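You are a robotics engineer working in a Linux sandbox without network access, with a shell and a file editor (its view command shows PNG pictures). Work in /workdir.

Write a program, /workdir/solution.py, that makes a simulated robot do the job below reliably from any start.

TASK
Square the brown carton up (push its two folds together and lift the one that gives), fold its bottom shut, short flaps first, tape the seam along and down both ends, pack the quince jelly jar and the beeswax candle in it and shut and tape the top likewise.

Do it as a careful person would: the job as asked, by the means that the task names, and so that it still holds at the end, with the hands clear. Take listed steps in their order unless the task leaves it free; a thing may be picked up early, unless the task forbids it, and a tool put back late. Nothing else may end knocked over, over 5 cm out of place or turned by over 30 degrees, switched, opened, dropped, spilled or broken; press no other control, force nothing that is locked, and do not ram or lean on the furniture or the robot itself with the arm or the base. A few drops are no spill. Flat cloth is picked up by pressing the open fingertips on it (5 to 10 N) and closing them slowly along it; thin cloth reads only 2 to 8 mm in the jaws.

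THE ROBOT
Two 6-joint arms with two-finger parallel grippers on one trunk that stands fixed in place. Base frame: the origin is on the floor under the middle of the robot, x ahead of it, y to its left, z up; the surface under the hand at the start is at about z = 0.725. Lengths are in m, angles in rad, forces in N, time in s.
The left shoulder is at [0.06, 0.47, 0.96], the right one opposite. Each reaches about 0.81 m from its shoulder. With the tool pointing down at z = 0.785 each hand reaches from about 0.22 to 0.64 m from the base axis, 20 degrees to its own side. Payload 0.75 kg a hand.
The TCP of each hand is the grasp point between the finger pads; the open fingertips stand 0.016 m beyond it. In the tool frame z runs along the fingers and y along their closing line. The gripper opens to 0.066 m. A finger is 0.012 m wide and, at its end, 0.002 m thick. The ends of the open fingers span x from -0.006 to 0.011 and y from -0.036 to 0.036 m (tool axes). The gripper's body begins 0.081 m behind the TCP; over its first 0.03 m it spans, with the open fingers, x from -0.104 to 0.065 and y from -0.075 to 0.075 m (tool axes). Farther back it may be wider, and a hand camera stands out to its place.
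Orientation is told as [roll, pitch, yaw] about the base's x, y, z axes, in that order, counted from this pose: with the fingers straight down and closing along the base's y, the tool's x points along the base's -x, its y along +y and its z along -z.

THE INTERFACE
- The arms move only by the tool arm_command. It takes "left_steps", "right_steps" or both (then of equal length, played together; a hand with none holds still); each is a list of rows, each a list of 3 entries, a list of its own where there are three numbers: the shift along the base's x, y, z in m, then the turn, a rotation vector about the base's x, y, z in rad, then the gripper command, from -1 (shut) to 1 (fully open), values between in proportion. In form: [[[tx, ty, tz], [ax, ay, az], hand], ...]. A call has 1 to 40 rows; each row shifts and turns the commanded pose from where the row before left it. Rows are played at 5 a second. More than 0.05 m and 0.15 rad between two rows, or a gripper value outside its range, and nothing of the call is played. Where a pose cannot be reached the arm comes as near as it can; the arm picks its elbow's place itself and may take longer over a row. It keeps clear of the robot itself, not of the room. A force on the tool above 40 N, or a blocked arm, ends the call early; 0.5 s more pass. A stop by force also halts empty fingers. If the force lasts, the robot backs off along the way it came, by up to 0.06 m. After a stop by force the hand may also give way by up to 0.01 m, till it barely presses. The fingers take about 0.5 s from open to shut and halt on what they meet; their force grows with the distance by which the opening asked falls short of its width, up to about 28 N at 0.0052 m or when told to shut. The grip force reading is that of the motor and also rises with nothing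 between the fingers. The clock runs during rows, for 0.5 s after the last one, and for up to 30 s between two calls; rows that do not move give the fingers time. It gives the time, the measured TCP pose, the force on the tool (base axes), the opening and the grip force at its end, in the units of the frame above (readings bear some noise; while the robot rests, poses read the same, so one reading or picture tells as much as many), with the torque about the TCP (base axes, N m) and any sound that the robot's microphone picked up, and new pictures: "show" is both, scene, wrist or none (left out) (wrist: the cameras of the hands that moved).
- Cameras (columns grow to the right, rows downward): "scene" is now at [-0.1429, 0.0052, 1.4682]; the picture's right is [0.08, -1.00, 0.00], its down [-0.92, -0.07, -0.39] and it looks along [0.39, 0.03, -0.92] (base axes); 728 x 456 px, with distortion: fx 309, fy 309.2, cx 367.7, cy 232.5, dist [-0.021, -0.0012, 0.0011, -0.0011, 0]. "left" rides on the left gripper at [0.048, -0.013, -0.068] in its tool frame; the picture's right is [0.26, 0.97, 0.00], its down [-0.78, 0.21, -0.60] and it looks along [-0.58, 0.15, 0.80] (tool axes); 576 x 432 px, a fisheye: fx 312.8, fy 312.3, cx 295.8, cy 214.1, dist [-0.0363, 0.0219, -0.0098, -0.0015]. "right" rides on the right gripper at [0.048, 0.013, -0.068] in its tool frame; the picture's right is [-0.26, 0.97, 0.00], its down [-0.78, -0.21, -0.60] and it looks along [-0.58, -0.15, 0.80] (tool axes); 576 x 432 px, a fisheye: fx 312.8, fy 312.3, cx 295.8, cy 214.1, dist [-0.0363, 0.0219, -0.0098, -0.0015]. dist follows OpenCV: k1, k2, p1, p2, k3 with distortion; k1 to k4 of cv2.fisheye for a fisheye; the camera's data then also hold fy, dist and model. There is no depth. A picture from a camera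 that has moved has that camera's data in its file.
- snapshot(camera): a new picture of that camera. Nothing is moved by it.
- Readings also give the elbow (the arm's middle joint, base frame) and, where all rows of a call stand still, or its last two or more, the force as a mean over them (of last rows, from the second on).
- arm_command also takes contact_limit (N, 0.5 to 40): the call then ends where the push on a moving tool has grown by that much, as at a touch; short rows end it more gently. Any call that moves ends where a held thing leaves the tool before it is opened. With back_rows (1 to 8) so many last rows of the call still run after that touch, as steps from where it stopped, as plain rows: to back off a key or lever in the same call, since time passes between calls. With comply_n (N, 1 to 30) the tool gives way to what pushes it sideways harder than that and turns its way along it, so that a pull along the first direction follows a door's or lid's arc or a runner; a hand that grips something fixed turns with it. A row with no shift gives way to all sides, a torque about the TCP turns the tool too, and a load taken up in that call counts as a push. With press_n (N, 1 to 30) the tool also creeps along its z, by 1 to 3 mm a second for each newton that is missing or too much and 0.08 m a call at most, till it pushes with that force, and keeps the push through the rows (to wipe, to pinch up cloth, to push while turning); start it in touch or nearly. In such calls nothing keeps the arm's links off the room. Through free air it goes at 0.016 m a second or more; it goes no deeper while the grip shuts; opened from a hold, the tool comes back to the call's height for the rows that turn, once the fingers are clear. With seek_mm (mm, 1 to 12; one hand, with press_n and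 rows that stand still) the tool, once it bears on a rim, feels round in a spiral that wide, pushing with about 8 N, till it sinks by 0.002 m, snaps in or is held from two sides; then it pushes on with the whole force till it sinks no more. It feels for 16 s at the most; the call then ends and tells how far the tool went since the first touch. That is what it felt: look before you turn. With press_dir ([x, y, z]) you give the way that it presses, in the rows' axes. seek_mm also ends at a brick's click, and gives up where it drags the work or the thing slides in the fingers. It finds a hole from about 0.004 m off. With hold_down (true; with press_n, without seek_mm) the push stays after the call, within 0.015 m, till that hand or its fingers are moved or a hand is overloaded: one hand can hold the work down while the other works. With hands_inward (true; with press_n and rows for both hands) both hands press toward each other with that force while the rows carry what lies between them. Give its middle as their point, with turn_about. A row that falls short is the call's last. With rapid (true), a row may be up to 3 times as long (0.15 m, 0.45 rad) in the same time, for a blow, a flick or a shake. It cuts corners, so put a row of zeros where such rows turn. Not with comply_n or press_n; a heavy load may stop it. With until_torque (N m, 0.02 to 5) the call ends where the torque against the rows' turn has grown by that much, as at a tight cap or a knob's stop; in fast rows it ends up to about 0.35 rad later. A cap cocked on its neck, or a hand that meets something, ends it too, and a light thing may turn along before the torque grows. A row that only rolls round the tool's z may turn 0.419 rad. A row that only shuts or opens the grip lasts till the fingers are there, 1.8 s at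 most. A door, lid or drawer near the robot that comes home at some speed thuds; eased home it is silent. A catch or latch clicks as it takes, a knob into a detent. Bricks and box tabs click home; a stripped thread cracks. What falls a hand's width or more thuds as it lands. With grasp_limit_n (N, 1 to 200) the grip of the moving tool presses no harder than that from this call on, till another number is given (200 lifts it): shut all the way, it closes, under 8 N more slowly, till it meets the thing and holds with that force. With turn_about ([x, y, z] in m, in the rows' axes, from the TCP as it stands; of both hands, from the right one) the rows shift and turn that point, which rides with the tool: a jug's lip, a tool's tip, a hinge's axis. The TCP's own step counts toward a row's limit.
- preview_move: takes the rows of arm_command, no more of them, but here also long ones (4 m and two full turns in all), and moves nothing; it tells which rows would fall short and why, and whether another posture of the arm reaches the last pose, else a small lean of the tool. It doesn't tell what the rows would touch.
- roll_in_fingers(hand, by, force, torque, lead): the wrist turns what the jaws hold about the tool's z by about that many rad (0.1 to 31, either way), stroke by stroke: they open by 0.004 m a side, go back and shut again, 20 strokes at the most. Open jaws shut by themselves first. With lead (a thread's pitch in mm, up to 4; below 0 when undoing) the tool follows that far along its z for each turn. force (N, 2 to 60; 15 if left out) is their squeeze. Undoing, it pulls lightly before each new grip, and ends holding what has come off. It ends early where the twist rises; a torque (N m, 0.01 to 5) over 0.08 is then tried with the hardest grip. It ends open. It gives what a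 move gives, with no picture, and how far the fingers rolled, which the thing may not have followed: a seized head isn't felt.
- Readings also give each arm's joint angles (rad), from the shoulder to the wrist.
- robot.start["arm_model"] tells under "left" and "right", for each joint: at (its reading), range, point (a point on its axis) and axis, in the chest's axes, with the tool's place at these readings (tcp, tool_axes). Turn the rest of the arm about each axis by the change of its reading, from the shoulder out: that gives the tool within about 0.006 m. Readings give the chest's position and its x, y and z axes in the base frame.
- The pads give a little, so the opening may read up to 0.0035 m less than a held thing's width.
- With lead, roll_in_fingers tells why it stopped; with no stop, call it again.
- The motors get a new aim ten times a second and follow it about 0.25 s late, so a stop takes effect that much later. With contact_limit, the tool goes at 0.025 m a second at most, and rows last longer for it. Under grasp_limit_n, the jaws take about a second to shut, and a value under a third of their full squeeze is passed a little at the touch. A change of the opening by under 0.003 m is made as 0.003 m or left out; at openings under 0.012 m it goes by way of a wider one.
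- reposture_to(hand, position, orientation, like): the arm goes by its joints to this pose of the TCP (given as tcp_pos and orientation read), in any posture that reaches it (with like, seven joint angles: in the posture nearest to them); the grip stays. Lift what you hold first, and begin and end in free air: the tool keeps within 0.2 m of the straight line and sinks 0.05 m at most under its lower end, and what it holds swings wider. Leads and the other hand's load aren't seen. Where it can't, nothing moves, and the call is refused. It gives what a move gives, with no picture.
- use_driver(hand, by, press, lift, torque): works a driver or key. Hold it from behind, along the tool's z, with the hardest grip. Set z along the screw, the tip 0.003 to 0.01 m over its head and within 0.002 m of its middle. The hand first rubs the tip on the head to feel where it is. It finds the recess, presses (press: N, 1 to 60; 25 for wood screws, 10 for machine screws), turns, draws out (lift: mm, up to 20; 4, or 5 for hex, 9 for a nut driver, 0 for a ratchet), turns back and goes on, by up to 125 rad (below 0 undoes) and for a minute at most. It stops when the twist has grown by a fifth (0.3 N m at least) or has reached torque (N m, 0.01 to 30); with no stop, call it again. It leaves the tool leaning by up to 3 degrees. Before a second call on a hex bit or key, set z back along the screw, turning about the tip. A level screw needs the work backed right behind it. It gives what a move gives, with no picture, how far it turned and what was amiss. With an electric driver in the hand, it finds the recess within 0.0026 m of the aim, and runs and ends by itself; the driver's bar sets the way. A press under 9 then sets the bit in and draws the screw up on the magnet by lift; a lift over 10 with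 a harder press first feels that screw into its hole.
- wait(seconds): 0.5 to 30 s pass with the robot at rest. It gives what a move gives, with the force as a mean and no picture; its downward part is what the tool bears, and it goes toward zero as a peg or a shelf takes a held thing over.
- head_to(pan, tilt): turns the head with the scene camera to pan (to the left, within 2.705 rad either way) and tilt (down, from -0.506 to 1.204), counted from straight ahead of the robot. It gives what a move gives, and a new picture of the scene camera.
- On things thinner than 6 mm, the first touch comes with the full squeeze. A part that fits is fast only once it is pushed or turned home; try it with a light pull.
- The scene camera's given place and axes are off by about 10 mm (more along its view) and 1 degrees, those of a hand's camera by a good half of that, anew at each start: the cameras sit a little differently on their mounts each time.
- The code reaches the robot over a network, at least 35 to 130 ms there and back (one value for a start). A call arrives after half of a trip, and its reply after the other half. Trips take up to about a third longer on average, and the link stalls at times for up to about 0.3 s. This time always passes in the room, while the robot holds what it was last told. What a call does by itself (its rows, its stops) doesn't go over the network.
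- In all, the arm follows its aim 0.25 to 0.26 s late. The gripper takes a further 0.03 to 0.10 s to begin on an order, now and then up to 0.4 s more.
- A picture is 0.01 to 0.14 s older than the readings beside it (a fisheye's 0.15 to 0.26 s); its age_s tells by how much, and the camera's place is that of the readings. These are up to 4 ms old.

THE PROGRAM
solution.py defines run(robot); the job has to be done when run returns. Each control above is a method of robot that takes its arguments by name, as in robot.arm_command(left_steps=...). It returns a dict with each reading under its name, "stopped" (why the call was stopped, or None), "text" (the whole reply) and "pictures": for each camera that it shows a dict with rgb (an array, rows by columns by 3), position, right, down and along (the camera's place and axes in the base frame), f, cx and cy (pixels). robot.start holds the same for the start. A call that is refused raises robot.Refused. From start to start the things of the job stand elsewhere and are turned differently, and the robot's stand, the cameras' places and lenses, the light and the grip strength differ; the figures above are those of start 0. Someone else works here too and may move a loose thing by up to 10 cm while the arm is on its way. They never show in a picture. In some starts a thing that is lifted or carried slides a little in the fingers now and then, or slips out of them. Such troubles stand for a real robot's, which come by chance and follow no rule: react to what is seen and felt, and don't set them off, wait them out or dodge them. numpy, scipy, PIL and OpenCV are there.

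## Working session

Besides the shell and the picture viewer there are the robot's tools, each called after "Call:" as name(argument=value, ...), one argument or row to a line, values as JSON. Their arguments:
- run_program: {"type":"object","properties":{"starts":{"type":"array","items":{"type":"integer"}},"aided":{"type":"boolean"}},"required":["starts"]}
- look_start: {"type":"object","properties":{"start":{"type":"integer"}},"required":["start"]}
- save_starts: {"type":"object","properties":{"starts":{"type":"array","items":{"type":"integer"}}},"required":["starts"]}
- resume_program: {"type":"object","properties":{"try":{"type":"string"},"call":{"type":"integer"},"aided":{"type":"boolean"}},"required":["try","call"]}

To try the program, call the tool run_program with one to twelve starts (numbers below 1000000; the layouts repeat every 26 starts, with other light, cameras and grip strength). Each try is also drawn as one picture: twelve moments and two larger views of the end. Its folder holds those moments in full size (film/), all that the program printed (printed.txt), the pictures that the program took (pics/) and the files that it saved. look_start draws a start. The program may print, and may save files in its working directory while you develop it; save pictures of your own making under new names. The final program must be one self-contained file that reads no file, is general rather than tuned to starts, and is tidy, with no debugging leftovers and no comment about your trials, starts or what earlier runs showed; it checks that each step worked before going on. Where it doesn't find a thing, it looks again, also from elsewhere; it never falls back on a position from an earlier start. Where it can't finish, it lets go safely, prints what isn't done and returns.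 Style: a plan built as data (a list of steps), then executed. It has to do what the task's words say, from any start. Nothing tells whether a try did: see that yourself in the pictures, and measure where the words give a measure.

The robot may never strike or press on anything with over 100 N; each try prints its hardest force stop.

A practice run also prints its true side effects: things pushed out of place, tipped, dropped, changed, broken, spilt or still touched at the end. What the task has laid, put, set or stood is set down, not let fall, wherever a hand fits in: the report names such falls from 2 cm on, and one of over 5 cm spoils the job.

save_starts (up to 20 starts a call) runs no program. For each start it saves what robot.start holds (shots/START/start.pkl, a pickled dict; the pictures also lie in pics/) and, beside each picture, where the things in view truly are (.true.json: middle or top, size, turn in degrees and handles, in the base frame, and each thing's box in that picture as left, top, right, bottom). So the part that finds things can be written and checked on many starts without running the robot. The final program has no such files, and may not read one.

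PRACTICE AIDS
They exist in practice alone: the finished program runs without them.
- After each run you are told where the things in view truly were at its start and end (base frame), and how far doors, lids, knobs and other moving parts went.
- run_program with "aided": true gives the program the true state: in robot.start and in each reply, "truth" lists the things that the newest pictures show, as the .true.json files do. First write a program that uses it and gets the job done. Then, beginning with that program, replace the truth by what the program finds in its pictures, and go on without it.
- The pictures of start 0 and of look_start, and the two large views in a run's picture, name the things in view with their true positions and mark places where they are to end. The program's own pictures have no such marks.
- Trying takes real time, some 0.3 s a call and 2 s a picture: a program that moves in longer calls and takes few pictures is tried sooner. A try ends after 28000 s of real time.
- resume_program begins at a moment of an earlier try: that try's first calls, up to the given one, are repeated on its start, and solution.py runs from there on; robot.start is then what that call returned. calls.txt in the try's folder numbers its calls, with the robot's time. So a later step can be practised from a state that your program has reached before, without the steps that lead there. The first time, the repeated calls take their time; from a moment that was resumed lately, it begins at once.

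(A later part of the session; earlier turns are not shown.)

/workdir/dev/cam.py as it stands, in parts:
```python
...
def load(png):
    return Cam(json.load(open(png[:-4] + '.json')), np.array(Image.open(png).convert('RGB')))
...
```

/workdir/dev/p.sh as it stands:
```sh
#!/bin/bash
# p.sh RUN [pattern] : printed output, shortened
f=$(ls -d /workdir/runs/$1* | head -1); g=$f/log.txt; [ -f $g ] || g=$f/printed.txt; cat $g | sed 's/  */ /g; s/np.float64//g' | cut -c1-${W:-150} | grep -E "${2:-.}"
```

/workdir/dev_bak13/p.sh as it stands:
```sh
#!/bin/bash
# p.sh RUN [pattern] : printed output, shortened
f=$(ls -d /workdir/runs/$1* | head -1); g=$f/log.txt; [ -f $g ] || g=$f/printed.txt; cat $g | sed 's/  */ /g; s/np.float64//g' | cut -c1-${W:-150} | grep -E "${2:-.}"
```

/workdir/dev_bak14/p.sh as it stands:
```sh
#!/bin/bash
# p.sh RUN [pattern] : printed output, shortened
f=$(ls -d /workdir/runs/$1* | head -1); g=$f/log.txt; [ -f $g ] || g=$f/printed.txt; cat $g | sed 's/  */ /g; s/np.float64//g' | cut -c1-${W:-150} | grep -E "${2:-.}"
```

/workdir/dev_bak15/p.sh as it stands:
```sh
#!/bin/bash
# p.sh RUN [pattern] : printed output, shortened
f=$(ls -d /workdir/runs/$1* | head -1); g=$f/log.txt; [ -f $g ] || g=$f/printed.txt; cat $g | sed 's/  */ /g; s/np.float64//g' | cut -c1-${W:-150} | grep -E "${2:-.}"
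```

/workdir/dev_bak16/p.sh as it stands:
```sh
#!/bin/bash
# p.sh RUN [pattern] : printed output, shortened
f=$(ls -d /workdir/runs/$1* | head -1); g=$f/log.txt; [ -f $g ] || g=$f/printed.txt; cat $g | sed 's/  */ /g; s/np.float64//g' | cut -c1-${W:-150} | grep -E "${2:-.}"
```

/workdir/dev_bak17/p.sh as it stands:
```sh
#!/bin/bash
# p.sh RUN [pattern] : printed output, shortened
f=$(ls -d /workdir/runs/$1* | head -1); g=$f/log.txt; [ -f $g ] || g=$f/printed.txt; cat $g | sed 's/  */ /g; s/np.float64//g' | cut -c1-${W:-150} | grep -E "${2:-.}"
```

```bash
cd /workdir/dev; W=200 ./p.sh 110_start49 | sed -n 236,262p; cat > t65.py <<'E'
import sys, pickle, glob, numpy as np
L = pickle.load(open(glob.glob('/workdir/runs/' + sys.argv[1] + '*')[0] + '/log.pkl', 'rb'))
for i,(n,kw,r) in enumerate(L):
    if r.get('stopped') and 'as much as was asked' not in r['stopped']:
        print(i, n, r['clock'], r['stopped'][:200], r.get('left_ft_force'), r.get('right_ft_force'))
    if 'left_ft_force' in r and max(np.linalg.norm(r['left_ft_force']), np.linalg.norm(r['right_ft_force']))>38:
        print('  big', i, n, r['clock'], r['left_ft_force'], r['right_ft_force'], np.round(r['left_tcp_pos'],3), {k:v for k,v in kw.items() if 'steps' not in k})
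E
for s in 49 44 47; do echo == $s; python3 t65.py 110_start$s; done; ls ../runs/110_start49; tail -5 ../runs/110_start49/printed.txt
```

```text
==== STEP 21 stand_up t 655.6
 seen quince jelly jar [0.423 0.313 0.73 ] q 3.95 err [-0. 1.] tilt 0
==== STEP 22 pack t 657.1
 seen quince jelly jar [0.423 0.313 0.73 ] q 3.96 err [-0. 1.] tilt 0
 under hand q 3.83 [-0. -2. 0.]
grip l t 668.2 p [0.422 0.312 0.792] e [-1. -1. -2.] [-0. 0. -0.] F [0.0, 0.2, 4.0] op 0.0486
 STOP stopped in row 5 (left hand): the held thing left the tool; the commanded pose is now the measured one
Setback (pack the quince jelly jar): stopped in row 5 (left hand): the held thing left the tool; the commanded pose is now the measured one
 at t 669.7 pack:1888 move:245 demand:339 demand:102
 TRUE wall 87 b[102 ? 91 91] t[1 -1 -1 1] ton [0.394, 0.005, 0.777] y-91.0 t90
 STOP stopped in row 11 (left hand): the force on the tool passed its limit at 53 N (the readings are from after the
 seen carton upright [0.328 0.002] yaw -91 angle 93 [ 3. -3. 1.] q 2.13 err [-0. 0. -0. 0.]
 TRUE wall 87 b[102 103 ? ?] t[1 -1 -1 1] ton [0.394, 0.005, 0.777] y-91.0 t90
==== STEP 21 stand_up t 684.5
 seen quince jelly jar [0.429 0.308 0.73 ] q 3.94 err [0. 2.] tilt 0
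==== STEP 22 pack t 685.9
 seen quince jelly jar [0.429 0.308 0.73 ] q 3.93 err [0. 2.] tilt 0
 under hand q 3.78 [-0. -3. 0.]
grip l t 697.0 p [0.429 0.308 0.793] e [-1. 0. -1.] [ 0. -0. 0.] F [0.1, -0.2, 0.6] op 0.0485
 seen carton upright [0.327 0.002] yaw -91 angle 94 [ 4. -4. -0.] q 2.19 err [-0. -1. -0. 1.]
 TRUE wall 87 b[102 ? 91 91] t[1 -1 -1 1] ton [0.394, 0.005, 0.777] y-91.0 t90
above l t 706.4 p [0.355 0.002 0.984] e [-1. 0. 0.] [-0. -0. 0.] F [2.9, -7.1, 0.2] op 0.0479
 TRUE wall 87 b[102 103 91 91] t[1 -1 -1 1] ton [0.394, 0.005, 0.777] y-91.0 t90 jar [0.358, 0.006, 0.95] y-81.0 t0
 STOP stopped in row 11 (left hand): the force on the tool changed by as much as was asked; the commanded pose now l
down l t 713.6 p [0.356 0.002 0.796] e [0. 0. 0.] [0. 0. 0.] F [1.5, -1.9, 2.6] op 0.0479
 under hand q 3.48 [ 3. 2. -5.]
 TRUE wall 87 b[102 103 91 91] t[1 -1 -1 1] ton [0.394, 0.005, 0.777] y-91.0 t90 jar [0.357, 0.004, 0.762] y-81.0 t1
== 49
400 arm_command 669.7 stopped in row 5 (left hand): the held thing left the tool; the commanded pose is now the measured one [-0.1, 0.2, -1.0] [3.2, -0.3, 0.4]
404 arm_command 675.4 stopped in row 11 (left hand): the force on the tool passed its limit at 53 N (the readings are from after the stop); the commanded pose is now the measured one [1.3, -0.3, 4.8] [0.4, 0.0, 0.8]
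476 arm_command 785.8 stopped in row 4 (left hand): the held thing left the tool; the commanded pose is now the measured one [0.0, -1.2, 1.2] [-1.6, -0.2, 0.3]
== 44
450 arm_command 760.6 stopped in row 5 (left hand): the held thing left the tool; the commanded pose is now the measured one [0.5, -0.6, -2.6] [1.1, -0.1, -0.1]
454 arm_command 766.6 stopped in row 11 (left hand): the force on the tool passed its limit at 50 N (the readings are from after the stop); the commanded pose is now the measured one [-1.7, 0.2, -0.3] [0.1, 0.1, 0.8]
== 47
110 arm_command 206.7 stopped in row 1 (right hand): the force on the tool passed its limit at 43 N (the readings are from after the stop); the commanded pose is now the measured one [0.0, 1.0, -0.5] [0.6, 0.0, 7.5]
188 arm_command 365.3 stopped in row 2 (left hand): the held thing left the tool; the commanded pose is now the measured one [0.2, -0.2, 2.1] [0.2, -0.4, 1.3]
515 arm_command 889.7 stopped in row 3 (left hand): the held thing left the tool; the commanded pose is now the measured one [-1.5, 1.3, 5.0] [-0.4, -0.9, -0.2]
calls.txt
film
film.png
log.pkl
log.txt
pics
printed.txt
solution.py
states.pkl
>> try 0.0015 0.007 67.0
Setback (pack the quince jelly jar): stopped in row 5 (left hand): the held thing left the tool; the commanded pose is now the measured one
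Done.
```

```bash
cd /workdir/dev; cat > t66.py <<'E'
import sys, pickle, glob, numpy as np
L = pickle.load(open(glob.glob('/workdir/runs/' + sys.argv[1] + '*')[0] + '/log.pkl', 'rb'))
h=sys.argv[4] if len(sys.argv)>4 else 'left'
for i in range(int(sys.argv[2]), int(sys.argv[3])):
    n,kw,r=L[i]
    if h+'_tcp_pos' in r: print(i,n,r['clock'],len(kw.get(h+'_steps',[])),np.round(r[h+'_tcp_pos'],3),r[h+'_ft_force'],'op',r[h+'_opening'],'gf',r[h+'_grasp_force'],r.get('heard'),(r.get('stopped') or '')[:80],{k:v for k,v in kw.items() if 'steps' not in k})
    else: print(i,n)
E
python3 t66.py 110_start49 398 408; python3 t66.py 110_start44 448 457;  python3 t66.py 110_start49 474 479; python3 t66.py 110_start47 106 113 right;  W=200 ./p.sh 110_start47 | grep -B6 -A4 "43 N"
```

```text
398 arm_command 665.4 1 [0.422 0.311 0.793] [0.5, -0.7, 1.5] op 0.066 gf 0.1 None  {}
399 arm_command 668.2 7 [0.422 0.312 0.792] [0.0, 0.2, 4.0] op 0.0486 gf 12.8 None  {'grasp_limit_n': 14}
400 arm_command 669.7 10 [0.425 0.311 0.885] [-0.1, 0.2, -1.0] op 0.0337 gf 0.1 None stopped in row 5 (left hand): the held thing left the tool; the commanded pose i {}
401 snapshot
402 wait 670.8 0 [0.425 0.311 0.886] [0.4, -1.2, -0.3] op 0.0043 gf 0.1 None  {'seconds': 0.5}
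403 arm_command 672.4 5 [0.427 0.31  0.982] [1.0, 0.8, -1.2] op 0.0 gf 21.4 None  {}
404 arm_command 675.4 11 [0.427 0.312 0.814] [1.3, -0.3, 4.8] op 0.0 gf 21.4 None stopped in row 11 (left hand): the force on the tool passed its limit at 53 N (t {}
405 arm_command 677.2 6 [0.428 0.314 0.966] [0.7, -0.5, -1.8] op 0.0 gf 21.0 None  {}
406 arm_command 678.9 6 [0.351 0.422 0.981] [2.8, -1.9, 0.5] op 0.0 gf 21.2 None  {}
407 snapshot
448 arm_command 756.0 3 [0.362 0.282 0.789] [0.5, -0.6, 0.2] op 0.0659 gf 0.1 None  {}
449 arm_command 759.2 7 [0.361 0.283 0.787] [0.0, 1.0, 3.8] op 0.0449 gf 12.8 None  {'grasp_limit_n': 14}
450 arm_command 760.6 10 [0.365 0.282 0.866] [0.5, -0.6, -2.6] op 0.0295 gf 0.1 None stopped in row 5 (left hand): the held thing left the tool; the commanded pose i {}
451 snapshot
452 wait 761.8 0 [0.365 0.282 0.866] [-0.9, 0.9, -1.4] op 0.0101 gf 0.2 None  {'seconds': 0.5}
453 arm_command 763.6 6 [0.367 0.28  0.977] [0.4, 0.6, -0.2] op 0.0 gf 17.9 None  {}
454 arm_command 766.6 11 [0.364 0.281 0.807] [-1.7, 0.2, -0.3] op 0.0 gf 0.2 None stopped in row 11 (left hand): the force on the tool passed its limit at 50 N (t {}
455 arm_command 768.4 6 [0.366 0.282 0.966] [0.3, 0.3, -0.9] op 0.0 gf 0.1 None  {}
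456 arm_command 776.2 36 [0.352 0.423 0.98 ] [1.8, -0.4, 0.1] op 0.0 gf 0.1 None  {}
474 arm_command 780.5 22 [0.341 0.099 0.813] [1.3, -0.7, 2.7] op 0.066 gf 0.3 None  {}
475 arm_command 783.3 5 [0.338 0.096 0.813] [0.0, -3.5, 2.3] op 0.0333 gf 1.9 None  {'grasp_limit_n': 15}
476 arm_command 785.8 5 [0.339 0.098 0.812] [0.0, -1.2, 1.2] op 0.0172 gf 1.2 None stopped in row 4 (left hand): the held thing left the tool; the commanded pose i {'grasp_limit_n': 15}
477 arm_command 788.0 5 [0.342 0.102 0.812] [-0.9, 1.3, 0.4] op 0.0061 gf 13.7 None  {'grasp_limit_n': 15}
478 arm_command 792.5 20 [0.352 0.016 0.812] [-4.3, 5.3, 9.8] op 0.0061 gf 13.3 None  {}
106 snapshot
107 arm_command 204.0 5 [ 0.404 -0.197  0.792] [-0.1, 2.2, 20.4] op 0.0648 gf 0.1 None  {}
108 arm_command 204.9 1 [ 0.405 -0.196  0.79 ] [-3.2, 2.4, 26.2] op 0.0642 gf 0.2 None  {}
109 arm_command 205.7 1 [ 0.405 -0.196  0.789] [-6.8, 1.8, 36.3] op 0.0639 gf 0.0 None  {}
110 arm_command 206.7 1 [ 0.404 -0.194  0.79 ] [0.6, 0.0, 7.5] op 0.0654 gf 0.0 None stopped in row 1 (right hand): the force on the tool passed its limit at 43 N (t {}
111 snapshot
112 wait 207.9 0 [ 0.404 -0.194  0.79 ] [0.6, 0.7, 4.9] op 0.0654 gf 0.0 None  {'seconds': 0.5}
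 STOP stopped in row 7 (left hand): the force on the tool changed by as much as was asked; the commanded pose now li
 STOP stopped in row 9 (right hand): the force on the tool changed by as much as was asked; the commanded pose now l
 seen carton lying [ 0.395 -0.048] yaw -90 angle 4 [ 0. 0. -0.] q 1.82 err [-2. 1. 0. 2.]
 TRUE wall 2 b[0 ? ? 0] t[? ? ? 1] ton [0.397, 0.015, 0.727] y-90.0 t0
 TRUE wall 2 b[0 ? 0 0] t[0 ? 0 1] ton [0.397, 0.015, 0.727] y-90.0 t0
 stayed? 4 mm q 1.72
 STOP stopped in row 1 (right hand): the force on the tool passed its limit at 43 N (the readings are from after the
Setback (square the carton up): stopped in row 1 (right hand): the force on the tool passed its limit at 43 N (the readings are from after the stop); the commanded pose is now the measured one
 at t 206.7 square:1306 push_folds:1252 place:266 settle:262 move:245 demand:339 demand:102
 TRUE wall 2 b[0 ? 0 0] t[0 ? 0 1] ton [0.397, 0.015, 0.727] y-90.0 t0
 seen carton lying [ 0.396 -0.048] yaw -90 angle 4 [ 0. 0. -0.] q 1.80 err [-1. 1. 0. 2.]
 TRUE wall 2 b[0 ? ? 0] t[? ? ? 1] ton [0.397, 0.015, 0.727] y-90.0 t0
```

```bash
cd /workdir/dev; cat job3.py job4.py
```

```text
    def fold_short(self):
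        """Creases the two short flaps against their walls and, holding them so, turns the carton for taping."""
        arms = self.arms

        def arc(box, h, angle, force=0., radius=.045):
            out, angle = SIDE[h] * box.u, rad(angle)
            R = rolled(h, box.top + LONG / 2 * out + .04 * Z, leaning(rad(8), -out, box.u))
            inward = -np.cos(angle) * out - np.sin(angle) * Z
            on_flap = box.top - .004 * Z + (LONG / 2 - radius * np.sin(angle)) * out + radius * np.cos(angle) * Z
            return tip_at(on_flap - .004 * inward - .012 * R[:, 0] + .034 * np.sign(R[:, 1] @ out) * R[:, 1], R, force * inward, 1)
        box = self.hover(lambda box: {h: arc(box, h, -20, radius=.1) for h in HANDS})
        arms.place({h: arc(box, h, -25) for h in HANDS}, .003)
        arms.move({h: [arc(box, h, a, 4 * (a > 0)) for a in np.linspace(-10, 125, 10)] + [arc(box, h, 125)] for h in HANDS}, step=.008)
        arms.show('in')  #D
        for grip in (0, -.5, -1):
            arms.set_grip({h: grip for h in HANDS}, 5, grasp_limit_n=15)
        arms.show('creased')  #D
        demand(all(.0045 < arms.opening(h) < .02 for h in HANDS), 'a short flap was not folded')
        place, held = box.but(**TAPING[box.stance]), {h: arms.at(h) for h in HANDS}
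        self.carton = box.toward(place, .5).but(flaps=SHORT_FOLDED)
        arms.move(in_turn([carried(held, box, box.toward(place, k), .01) for k in np.linspace(0, 1, 7)] + [carried(held, box, place, -.002)]), step=.012, turn=.06)
        arms.show('carried')  #D
        arms.set_grip({h: .4 for h in HANDS}, 3, grasp_limit_n=200)
        arms.move({h: [arms.goal[h].moved(.02 * Z, grip=.7), eased(h, arms.goal[h].moved(.11 * Z))] for h in HANDS}, step=.015)
        self.look(**TAPING[box.stance])

    def fold_long(self):
        """Creases one long flap after the other, the second hand backing the carton."""
        arms = self.arms

        def arc(box, h, angle, force=0., radius=.047, push=0.):
            out, angle = -SIDE[h] * box.d, rad(angle)
            R = rolled(h, box.top + WIDE / 2 * out + .04 * Z, leaning(rad(41 - 5 * SIDE[h]), -out, box.d))
            inward = -np.cos(angle) * out - np.sin(angle) * Z
            on_flap = box.top + (WIDE / 2 - radius * np.sin(angle)) * out + radius * np.cos(angle) * Z
            return eased(h, tip_at(on_flap - .004 * inward, R, force * unit(inward - .6 * np.sin(angle) * Z) - push * out, -1))

        def crease(h, backing):
            """Follows the flap round, pushing the harder the less it gives."""
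            def reached():
                tip = arms.at(h).tip - box.top
                return np.degrees(np.arctan2(WIDE / 2 + .004 + SIDE[h] * tip @ box.d, tip[2]))
            arms.move({h: arc(box, h, np.degrees(box.flaps[2 + (h == 'left')]), 1), **backing(1)}, step=.006)
            angle, force = reached(), 5.
            for _ in range(16):
                arms.move({h: arc(box, h, max(angle, 0) + 14, force), **backing(force * np.cos(rad(angle)))}, step=.006)
                tip = arms.at(h).tip - box.top; print('crease', h, round(reached()), round(np.hypot(WIDE / 2 + SIDE[h] * tip @ box.d, tip[2]), 3), force)  #D
                force = np.clip(force + min(2.5, (11 - reached() + angle) / 4), 6, 15)
                angle = max(angle, reached())
                if angle > 60:
                    return arms.move(in_turn([{h: arc(box, h, a, f), **backing(0)} for a, f in ((80, 7), (90, 8), (90, 13))]), step=.006)
            raise Trouble('a long flap would not fold')
        box = self.hover(lambda box: {h: arc(box, h, -25, radius=.1) for h in HANDS})
        beside = arc(box, 'left', 0, radius=.015).moved(.018 * box.d)
        arms.place({'right': arc(box, 'right', -20), 'left': beside}, .003)
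        crease('right', lambda force: {'left': arc(box, 'left', 0, force, .015)})
        arms.show('one')  #D
        arms.place({'left': [beside, arc(box, 'left', -20)]}, .003, step=.01)
        crease('left', lambda force: {'right': arc(box, 'right', 90, 13, push=.7 * force)})
        arms.show('two')  #D
        arms.wait(3)
        arms.move({h: [eased(h, arms.at(h).moved(up * Z - SIDE[h] * out * box.d)) for out, up in ((0, 0), (.012, .035), (.02, .065), (.06, .085))]
                   for h in HANDS}, step=.015)
        self.perhaps = [box.but(flaps=CREASED * folded) for folded in ([1, 1, 1, 0], [1, 1, 0, 1])]
        demand(self.look(flaps=CREASED).flaps[2:].min() > rad(41), 'a long flap has sprung back too far')

    def hold_shut(self):
        """The left hand presses both long flaps down, astride the seam near its end."""
        arms = self.arms

        def astride(box, z, force=0., grip=1):
            return {'left': eased('left', tip_at(box.top - .06 * box.u + z * Z, leaning(rad(25), box.u, -box.d), -force * Z, grip))}
        before, box = self.carton, self.hover(lambda box: astride(box, .1))
        demand(box.off(before) < .02, 'the carton has been moved')
        arms.place(astride(box, .05))
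        arms.move(in_turn([astride(box, *stage) for stage in ((.024, 0, 1), (.022, 8, .9), (.016, 15, .7), (.008, 18, .5), (0, 18, .3))]), step=.006)
        arms.move(astride(box, arms.at('left').tip[2] - box.top[2], 20, .1), step=.006)
        arms.show('hold', 'left')  #D
        demand(arms.at('left').tip[2] < box.top[2] + .017, 'the long flaps would not go down')
        self.carton = box.but(flaps=SHUT)
        self.verify(self.eyes.carton_stayed(self.carton, .016), 'the carton seems to give way under the hand')

    def find_gun(self):
        self.rest(['right'])
        return self.eyes.gun()

    def grip_gun(self, seen, grasp):
        """Takes the lying gun's handle in a loose grip. grasp(gun) is the hand's pose for that."""
        arms = self.arms
        gun = self.approach(seen, lambda gun: {'right': grasp(gun).moved(.2 * Z, grip=1)}, self.eyes.gun_stayed, self.find_gun)
        if not self.gun_astray and (self.gun_home is None or gun.off(self.gun_home) > .036):
            self.gun_home = gun
        self.gun_astray = True
        arms.place({'right': grasp(gun).moved(.055 * Z)}, .003)
        arms.place({'right': grasp(gun)}, step=.015)
        arms.set_grip({'right': -1}, 8, grasp_limit_n=12)
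        arms.show('grip', 'right')  #D
        demand(.016 < arms.opening('right') < .04, 'the handle of the tape gun was missed')
        return gun

    def release_gun(self):
        self.arms.set_grip({'right': 1}, 4, grasp_limit_n=200)
        self.arms.shift('right', .15 * Z, step=.02)

    def slide_gun(self, seen, place):
        """Slides the gun as it lies. A wide turn is made away from the carton."""
        def grasp(gun):
            easiest = gun_bearing(gun)
            return Way(gun.point(GUN_GRIP - .008 * X), Rz(np.clip(gun.yaw, easiest - 2.9, easiest + 2.9)) @ DOWNWARD)
        gun = unwound(self.grip_gun(seen, lambda gun: grasp(unwound(gun))))
        self.arms.set_grip({'right': -1}, 4, grasp_limit_n=200)
        stations = [gun] + [gun_aside(gun, yaw) for yaw in (gun.yaw, place.yaw) if abs(gun.yaw - place.yaw) > .7] + [place]
        path = [a.toward(b, k) for a, b in zip(stations, stations[1:]) for k in np.linspace(0, 1, 10)]
        self.arms.place({'right': [grasp(spot).moved(.004 * Z) for spot in path] + [grasp(place)]}, .003, step=.012, turn=.06)
        self.release_gun()

    def draw_gun(self, gun):
        """Draws the gun nearer: by its roller if that stands up, else with the fingertips pressed on its roll."""
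        arms, way, force = self.arms, gun_aside(gun).p - gun.p, 0 * Z

        def by_roller(gun):
            return Way(gun.point(0), rolled('right', gun.point(0), frame(-Z, heading(gun.yaw))))
        if gun.lie == 'roll':
            on = by_roller(self.grip_gun(gun, by_roller))
        else:
            on, force = tip_at(gun.point(GUN_ROLL) + .025 * Z, DOWNWARD), 5 * unit(way) - 12 * Z
            arms.travel({'right': on.moved(.12 * Z, grip=-1)})
            arms.place({'right': on.moved(.025 * Z)}, .004)
            arms.touch(['right'], on.tip[2])
        arms.move({'right': [on.moved(0, force * Z), on.moved(.1 * way, force), on.moved(way, force), on.moved(way)]}, step=.01)
        self.release_gun()

    def flip_gun(self, seen):
        """Stands the gun on its nose, letting it swivel in a loose grip of its handle's end, and lays it over onto its plate."""
        arms = self.arms

        def by_end(gun, angle, lean=0, lift=0.):
            nose, A = np.r_[gun.point(GUN_NOSE)[:2], TABLE], Rz(gun.yaw)
            end = nose + rot(rad(angle) * A[:, 1]) @ (gun.point(GUN_END) - nose)
            return Way(end + lift * Z, A @ Ry(rad(lean)) @ DOWNWARD, (GUN_WEIGHT if lift else 2 * bool(angle)) * Z)
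        gun = self.grip_gun(seen, lambda gun: by_end(gun, 0, -18))
        place = Spot(gun.p - .11 * X)
        arms.move({'right': [by_end(gun, -a, a / 5 - 18) for a in np.linspace(5, 90, 10)]}, step=.014)
        arms.set_grip({'right': -1}, 5, grasp_limit_n=200)
        arms.show('up', 'right'); arms.snap()  #D
        arms.move({'right': [by_end(gun, -90, 0, .025), by_end(place, 90, 0, .025), by_end(place, 78, -12, .015), by_end(place, 65, -25)]}, step=.012)
        arms.set_grip({'right': -1}, 4, grasp_limit_n=12)
        arms.show('over', 'right'); arms.snap()  #D
        demand(arms.holds('right'), 'the tape gun has left the hand')
        arms.place({'right': [by_end(place, a, -a * 25 / 65) for a in np.linspace(58, 0, 8)]}, .004, step=.014)
        self.release_gun()

    def tip_gun(self, gun):
        """Pushes the gun over from its edge onto its plate, by the top of its roll."""
        out = gun.axes[:, 2]
        foot = np.r_[gun.point(GUN_ROLL)[:2], TABLE] - .025 * out
        R, spoke = rolled('right', foot + .1 * Z, frame(-Z, out)), gun.point(GUN_ROLL) + .029 * out + .033 * Z - foot
        arc = [tip_at(foot + rot(rad(a) * np.cross(out, Z)) @ spoke, R) for a in (0, 15, 30, 45)]
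        self.arms.travel({'right': arc[0].moved(.03 * out + .13 * Z, grip=-1)})
        self.arms.place({'right': arc[0].moved(.03 * out)}, .004)
        self.arms.move({'right': arc + [arc[-1].moved(.05 * Z)]}, step=.008)

    def restore_gun(self):
        """Brings the gun back onto its plate and to its place, however it has come to lie."""
        for tolerance in np.linspace(.028, .04, 8 * self.gun_astray):
            gun = self.find_gun()
            print('   gun off home %.0f mm' % (gun.off(self.gun_home) * 1e3))  #D
            if gun.off(self.gun_home) < tolerance:
                self.gun_astray = False
                break
            place = self.gun_home if gun.lie == 'plate' else gun_aside(gun)
            if beyond_reach(gun):
                (self.tip_gun if gun.lie == 'roller' else self.draw_gun)(gun)
            elif gun.off(place) >= tolerance:
                self.slide_gun(gun, place)
            else:
                (self.flip_gun if gun.lie == 'back' else self.tip_gun)(gun)
        demand(not self.gun_astray, 'the tape gun is not in its place')

    def gun_stages(self, gun):
        """The hand's way while it stands the gun up over its nose. Its turns are the same however the gun has shifted in it."""
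        stages = (45, -4, 0), (52, -10, 0), (60, -20, 0), (67, -33, 0), (74, -50, .02), (82, -70, .04), (90, -90, .06)
        axes = gun_in_hand(SWIVEL)[1]
        in_hand = self.in_hand[0] + (self.in_hand[1] - axes) @ GUN_NOSE, axes
        return [holding(*gun_raised(gun, *stage), in_hand).moved(force=(GUN_WEIGHT if stage[2] else 2) * Z) for stage in stages]

    def swivel_gun(self, gun, angles):
        ways = [holding(*gun_raised(gun, a), gun_in_hand(a)).moved(force=2 * (a > 0) * Z) for a in angles]
        self.arms.move({'right': ways}, step=.014)

    def bear_gun(self):
        self.arms.load['right'] = GUN_WEIGHT, self.in_hand[0] + self.in_hand[1] @ GUN_MASS

    def sight_gun(self, on_seam=False):
        """Sees how the gun truly lies to the hand as it is read."""
        demand(self.arms.holds('right'), 'the tape gun has left the hand')
        at = self.arms.at('right')
        roller, axes = self.eyes.held_gun(self.roller(), at.R @ self.in_hand[1], at, self.carton, on_seam)
        self.in_hand = at.R.T @ (roller - at.p), at.R.T @ axes
        self.bear_gun()

    def show_gun(self):
        """Holds the gun beside the far end, where all of it can be seen."""
        self.arms.move(self.gun_at(self.carton.on_seam(-.16, .02) - .1 * self.carton.d, -8), step=.02)
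        self.sight_gun()

    def take_gun(self):
        """Lifts the gun's handle in a loose grip, so that it swivels, and then stands the gun up."""
        arms = self.arms
        gun = self.grip_gun(self.find_gun(), lambda gun: holding(*gun_raised(within_wrist(gun, GUN_GRIP), 0), gun_in_hand(0)))
        gun = within_wrist(gun, GUN_NOSE)
        self.swivel_gun(gun, np.linspace(5, SWIVEL, 8))
        arms.set_grip({'right': -1}, 5, grasp_limit_n=200)
        self.in_hand = gun_in_hand(SWIVEL)
        arms.move({'right': self.gun_stages(gun)}, step=.015)
        arms.goal['right'] = arms.goal['right'].moved()
        self.bear_gun()
        arms.world(gun=self.in_hand)  #D
        self.show_gun()

    def lay_gun(self):
        """Sets the gun on its nose, and lets it swivel back in a loose grip."""
        arms, place = self.arms, within_wrist(self.gun_home, GUN_MASS, 18)
        self.show_gun()
        stages = self.gun_stages(place)[::-1]
        arms.place({'right': stages[0].moved()}, .003, step=.02)
        arms.goal['right'], arms.load['right'] = arms.goal['right'].moved(force=GUN_WEIGHT * Z), None
        arms.move({'right': stages}, step=.012)
        self.in_hand = None
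        arms.show('nose down', 'right')  #D
        arms.set_grip({'right': -1}, 4, grasp_limit_n=12)
        self.swivel_gun(place, np.linspace(SWIVEL - 3, 0, 8))
        arms.world(gun=None, box=None)  #D
        self.release_gun()

    def return_gun(self):
        if self.in_hand is not None:
            self.lay_gun()
        self.restore_gun()

    def withdraw_gun(self):
        """Takes the gun up off the carton and toward the robot, from wherever it is."""
        box, roller = self.carton, self.roller()
        lean = np.degrees(np.arcsin(self.arms.at('right').R @ self.in_hand[1][:, 0] @ box.u))
        above = np.r_[roller[:2], box.top[2] + .045]
        aside = above - (.13 + (above - box.top) @ box.d) * box.d
        self.arms.move(in_turn([self.gun_at(above, min(lean, 30)), self.gun_at(aside, min(lean, 10))]), step=.012, turn=.07)

    def gun_at(self, point, lean, force=(0, 0, 0)):
        return {'right': holding(point, gun_rolling(np.cross(Z, self.carton.d), lean), self.in_hand, force)}

    def roller(self):
        at = self.arms.at('right')
        return at.p + at.R @ self.in_hand[0]

    def told(self, tag):  #D
        arms, ahead = self.arms, -self.carton.u; v = self.roller() - self.carton.top; F = np.array(arms.last['right_ft_force'])  #D
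        print(tag, '%4.0f %3.0f %4.0f' % (v @ ahead * 1e3, v @ np.cross(Z, ahead) * 1e3, v[2] * 1e3), 'F %.1f %.0f' % (arms.push('right', self.roller(), ahead), F[2]), 'op', arms.opening('right'), ''.join(s[0] for s in arms.sounds))  #D
  #D
    def roll(self, start, end, into, lean, again):
        """Presses the roller on at start, rolls it to end, harder where the tape is not heard to stick, and lifts it.
        Tells whether it slipped over an edge on the way."""
        arms, off, along, heard = self.arms, start - .014 * into, unit(end - start), len(self.arms.sounds)
        length, clear, on_wall = (end - start) @ along, self.carton.on_seam(0, .008)[2], not into[2]
        deepest, force, *harder = (.03, *WALL_FORCES[again:]) if on_wall else (.02, *SEAM_FORCES[again:])

        def stuck():
            return sum(strips(arms.sounds[heard:]))

        def trailing():
            """How far the roller has fallen back, as the gun's handle pries the jaws apart."""
            return 0 if on_wall else 16 * np.cos(rad(lean)) * np.clip(arms.opening('right') - jaws, 0, .002)

        def gone():
            return (self.roller() - start) @ along - trailing()

        def sunk():
            if MOCK: return 0  #D
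            return (self.roller() - start) @ into

        def press(aim):
            """Tells how much deeper the roller has to be aimed. On the seam, friction hides the force; the arm's lag tells it."""
            arms.move(self.gun_at(start + aim * along + depth * into, lean, force * into), step=.0035, turn=.03)
            if on_wall or not aim: self.told('press')  #D
            if MOCK: return 0  #D
            if on_wall:
                return .004 * np.clip(force - arms.push('right', self.roller(), into), -2.5, 2.5)
            return .8 * np.clip(sunk() - depth, -.01, .01)
        arms.shift('right', max(0, clear - self.roller()[2]) * Z, step=.012)
        arms.place(self.gun_at(np.r_[off[:2], max(off[2], clear)], lean), .004, step=.015, turn=.07)
        self.sight_gun()
        arms.place(self.gun_at(off, lean), step=.012, turn=.07)
        depth = 0.
        for _ in range(3 + on_wall):
            lacking = press(0)
            depth += lacking
            if abs(lacking) < .0024:
                break
        before, jaws = self.roller(), arms.opening('right')
        self.sight_gun(not on_wall and sunk() < deepest)
        depth += (self.roller() - before) @ into
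        if on_wall:
            depth += press(np.clip(gone(), 0, .007))
        elif gone() > .007:
            press(0)
        aim = gone()
        silence = CELL + (.002 if on_wall else .008)
        count, due = stuck(), aim + (silence if stuck() or not on_wall else .6 * CELL)
        while aim < length + .009 + trailing() and gone() < length - .002 and sunk() < deepest:
            if due < gone() < length - .012 and harder:
                force = harder.pop(0)
                print('harder', force)  #D
            else:
                aim += np.clip(length - gone(), .004, .008)
            depth += np.clip(press(aim), -.005, .003) * on_wall
            if stuck() != count:
                count, due = stuck(), gone() + silence
        self.told('rolled'); arms.sounds += ['rip'] * 9 * MOCK  #D
        slipped, last = sunk() > deepest and gone() < length - .015, start + gone() * along + min(depth, sunk()) * into
        arms.move(in_turn([self.gun_at(last - up * into, share * lean) for up, share in ((0, 1), (.016, .92))]), step=.006)
        return slipped

    def lay(self, pieces, start, end, into, lean):
        """Rolls till at least so many pieces stick in one pass: if need be again, harder, and from a little elsewhere.
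        Tells whether they have joined on to the strip."""
        along, sounds, first = unit(end - start), self.arms.sounds, len(self.arms.sounds)
        for again, back, aside in ((0, 0, 0), (1, .007, 0), (1, -.005, .008), (0, .007, -.008), (1, 0, .015), (2, 0, -.015)):
            shift, heard = aside * self.carton.d, len(sounds)
            if self.roll(start + shift - back * along, end + shift, into, lean, again):
                start = start + .014 * along
            elif max(strips(sounds[heard:])) >= pieces:
                return strips(sounds[first:])[0] > 0
        raise Trouble('the tape would not stick')

    def tape_far_end(self):
        """Rolls up the far wall and onto the seam: again, and nearer to the corner, if the strip parts there."""
        arms, box = self.arms, self.carton
        arms.world(box=(box.top - .085 * Z, np.column_stack([box.u, box.d, Z]), np.array([.1035, .068, .085])))  #D
        arms.move(self.gun_at(box.on_seam(-.15, .03) - .02 * box.d, -8), step=.02)
        self.sight_gun()
        for nearer in (0, .005, .01):
            self.lay(3, box.on_end(1, .046), box.on_end(1, .003 - nearer / 2), -box.u, -8)
            if self.lay(2, box.on_seam(-.095 - nearer), box.on_seam(-.042), -Z, 13):
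                break

    def tape_seam(self):
        """Now that the first pieces keep the flaps down, the left hand makes way."""
        arms, box = self.arms, self.carton
        hand = arms.at('left')
        arms.move({'left': [hand, hand.moved(.02 * Z), hand.moved(.055 * Z - .015 * box.u + .05 * box.d)]}, step=.008)
        arms.travel({'left': Way([.34, .24, 1.], self.beside_seam(0)['left'].R, grip=-1)})
        self.lay(5, box.on_seam(-.05), box.on_seam(.066), -Z, 15)
        self.carton = box.but(taped=True)

    def beside_seam(self, back, force=0.):
        box = self.carton
        R = leaning(rad(47), -box.d, box.u) @ Rz(rad(-50))
        return {'left': eased('left', tip_at(box.top + .04 * box.u + .016 * box.d + .004 * Z - back * R[:, 2], R, -force * Z, -1))}

    def tape_near_end(self):
        """The left hand keeps the carton in its place."""
        arms, box = self.arms, self.carton
        arms.move(self.gun_at(box.on_seam(.056, .016), NEAR_LEAN), step=.015, turn=.07)
        arms.place(self.beside_seam(.04), .004)
        arms.move(in_turn([self.beside_seam(.004), self.beside_seam(0, 16)]), step=.006)
        arms.show('held', 'left')  #D
        for nearer in (0, .005, .01):
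            self.lay(1, box.on_seam(.056), box.on_seam(.1 + nearer), -Z, NEAR_LEAN)
            if self.lay(2, box.on_end(-1, .005 - nearer / 2), box.on_end(-1, .047), box.u, NEAR_LEAN):
                break

    def cut_tape(self):
        """Draws the gun off the near end, which cuts the strip."""
        arms, box = self.arms, self.carton
        if self.in_hand is None:
            return
        stages = (.025, .042, 40), (.05, .03, 30), (.055, -.035, 22)
        arms.move(in_turn([self.gun_at(box.on_end(-1, down) - out * box.u, lean) for out, down, lean in stages]), step=.008, turn=.06)
        arms.move(self.gun_at(box.on_seam(.14, .02) - .13 * box.d, 10), step=.015)
        print('sounds', ''.join(s[0] for s in arms.sounds))  #D
        arms.sounds += ['snap'] * MOCK  #D
        demand(not strips(arms.sounds)[-1], 'the tape was not cut')
        arms.move(in_turn([self.beside_seam(0), self.beside_seam(.06)]), step=.008)
        self.rest(['left'])

    def check_tape(self):
        self.verify(not self.eyes.bare_pieces(self.look()), 'the strip of tape seems to have a gap')
```

```bash
cd /workdir/dev; W=170 ./p.sh 110_start47 | grep -v "as much as" | sed -n 18,62p; cat > t67.py <<'E'
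import sys, pickle, glob, numpy as np
L = pickle.load(open(glob.glob('/workdir/runs/' + sys.argv[1] + '*')[0] + '/log.pkl', 'rb'))
last={}
for i,(n,kw,r) in enumerate(L[:int(sys.argv[2])]):
    for t in r.get('truth') or []:
        if any(k in t['name'] for k in ('gun','jar','candle')) and 'centre' in t:
            c=np.array(t['centre'])
            if t['name'] not in last or np.linalg.norm(last[t['name']]-c)>.01:
                last[t['name']]=c; print(i,r.get('clock'),t['name'],c)
E
python3 t67.py 110_start47 160
```

```text
felt 15.0
felt -3.1
askew right -5.8
felt 4.5
felt 4.3
askew right -5.9
 seen carton lying [ 0.337 -0.025] yaw -122 angle 2 [-0. 0. 0.] q 1.57 err [ 0. -0. 0. 0.]
 TRUE wall 2 b[0 ? 0 ?] t[? ? ? 1] ton [0.372, 0.03, 0.727] y-122.0 t0
==== STEP 3 square t 89.2
 TRUE wall 2 b[0 ? 0 0] t[0 ? 0 1] ton [0.372, 0.03, 0.727] y-122.0 t0
 stayed? 2 mm q 1.42
 seen carton lying [ 0.443 -0.026] yaw -95 angle 4 [-0. 0. 0.] q 1.74 err [-1. 1. 0. 2.]
 TRUE wall 2 b[0 ? 0 0] t[? ? ? 1] ton [0.45, 0.037, 0.727] y-95.0 t0
 TRUE wall 2 b[0 ? 0 0] t[0 ? 0 1] ton [0.45, 0.037, 0.727] y-95.0 t0
 stayed? 1 mm q 1.59
 seen carton lying [ 0.449 -0.029] yaw -91 angle 4 [0. 0. 0.] q 1.79 err [-1. 0. 0. 2.]
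 TRUE wall 2 b[0 ? ? 0] t[? ? ? 1] ton [0.452, 0.035, 0.727] y-91.0 t0
 TRUE wall 2 b[0 ? 0 0] t[0 ? 0 1] ton [0.452, 0.035, 0.727] y-91.0 t0
 stayed? 3 mm q 1.73
{'left': (0.7267203265554042), 'right': (0.7361811199762234)}
ready l t 158.0 p [0.453 0.157 0.74 ] e [ 0. -1. -0.] [-0. -0. -0.] F [2.9, -0.5, -2.0] op 0.0
ready r t 158.0 p [ 0.446 -0.18 0.762] e [0. 1. 0.] [ 0. -0. 0.] F [0.1, -0.2, -1.9] op 0.0657
pressed l t 160.2 p [0.443 0.132 0.74 ] e [-10. -12. -1.] [-0. -0. -1.] F [-2.0, 0.6, 1.2] op 0.0
pressed r t 160.2 p [ 0.441 -0.152 0.766] e [-5. 15. 4.] [ 1. -0. 1.] F [-2.6, -1.0, 0.8] op 0.0657
span 0.30134169322491494
 seen carton lying [ 0.447 -0.046] yaw -89 angle 4 [0. 0. 0.] q 1.79 err [-2. 1. -0. 2.]
 TRUE wall 2 b[0 ? ? 0] t[? ? ? 1] ton [0.448, 0.018, 0.727] y-89.0 t0
>> try 0.0015 0.007 4.0
 TRUE wall 2 b[0 ? 0 0] t[0 ? 0 1] ton [0.448, 0.018, 0.727] y-89.0 t0
 stayed? 1 mm q 1.63
 seen carton lying [ 0.395 -0.048] yaw -90 angle 4 [ 0. 0. -0.] q 1.82 err [-2. 1. 0. 2.]
 TRUE wall 2 b[0 ? ? 0] t[? ? ? 1] ton [0.397, 0.015, 0.727] y-90.0 t0
 TRUE wall 2 b[0 ? 0 0] t[0 ? 0 1] ton [0.397, 0.015, 0.727] y-90.0 t0
 stayed? 4 mm q 1.72
 STOP stopped in row 1 (right hand): the force on the tool passed its limit at 43 N (the readings are from after the
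Setback (square the carton up): stopped in row 1 (right hand): the force on the tool passed its limit at 43 N (the readings are from after the stop); the commanded pose i
 at t 206.7 square:1306 push_folds:1252 place:266 settle:262 move:245 demand:339 demand:102
 TRUE wall 2 b[0 ? 0 0] t[0 ? 0 1] ton [0.397, 0.015, 0.727] y-90.0 t0
 seen carton lying [ 0.396 -0.048] yaw -90 angle 4 [ 0. 0. -0.] q 1.80 err [-1. 1. 0. 2.]
 TRUE wall 2 b[0 ? ? 0] t[? ? ? 1] ton [0.397, 0.015, 0.727] y-90.0 t0
==== STEP 3 square t 215.5
 TRUE wall 2 b[0 ? 0 0] t[0 ? 0 1] ton [0.397, 0.015, 0.727] y-90.0 t0
 stayed? 1 mm q 1.54
 seen carton lying [ 0.448 -0.051] yaw -85 angle 4 [ 0. 0. -0.] q 1.77 err [-2. 0. -0. 2.]
 TRUE wall 2 b[0 ? ? 0] t[? ? ? 1] ton [0.444, 0.013, 0.727] y-85.0 t0
0 0.0 quince jelly jar [0.422 0.282 0.763]
0 0.0 beeswax candle [0.332 0.288 0.76 ]
0 0.0 green tape gun [ 0.353 -0.284  0.754]
113 209.9 green tape gun [ 0.345 -0.295  0.754]
```

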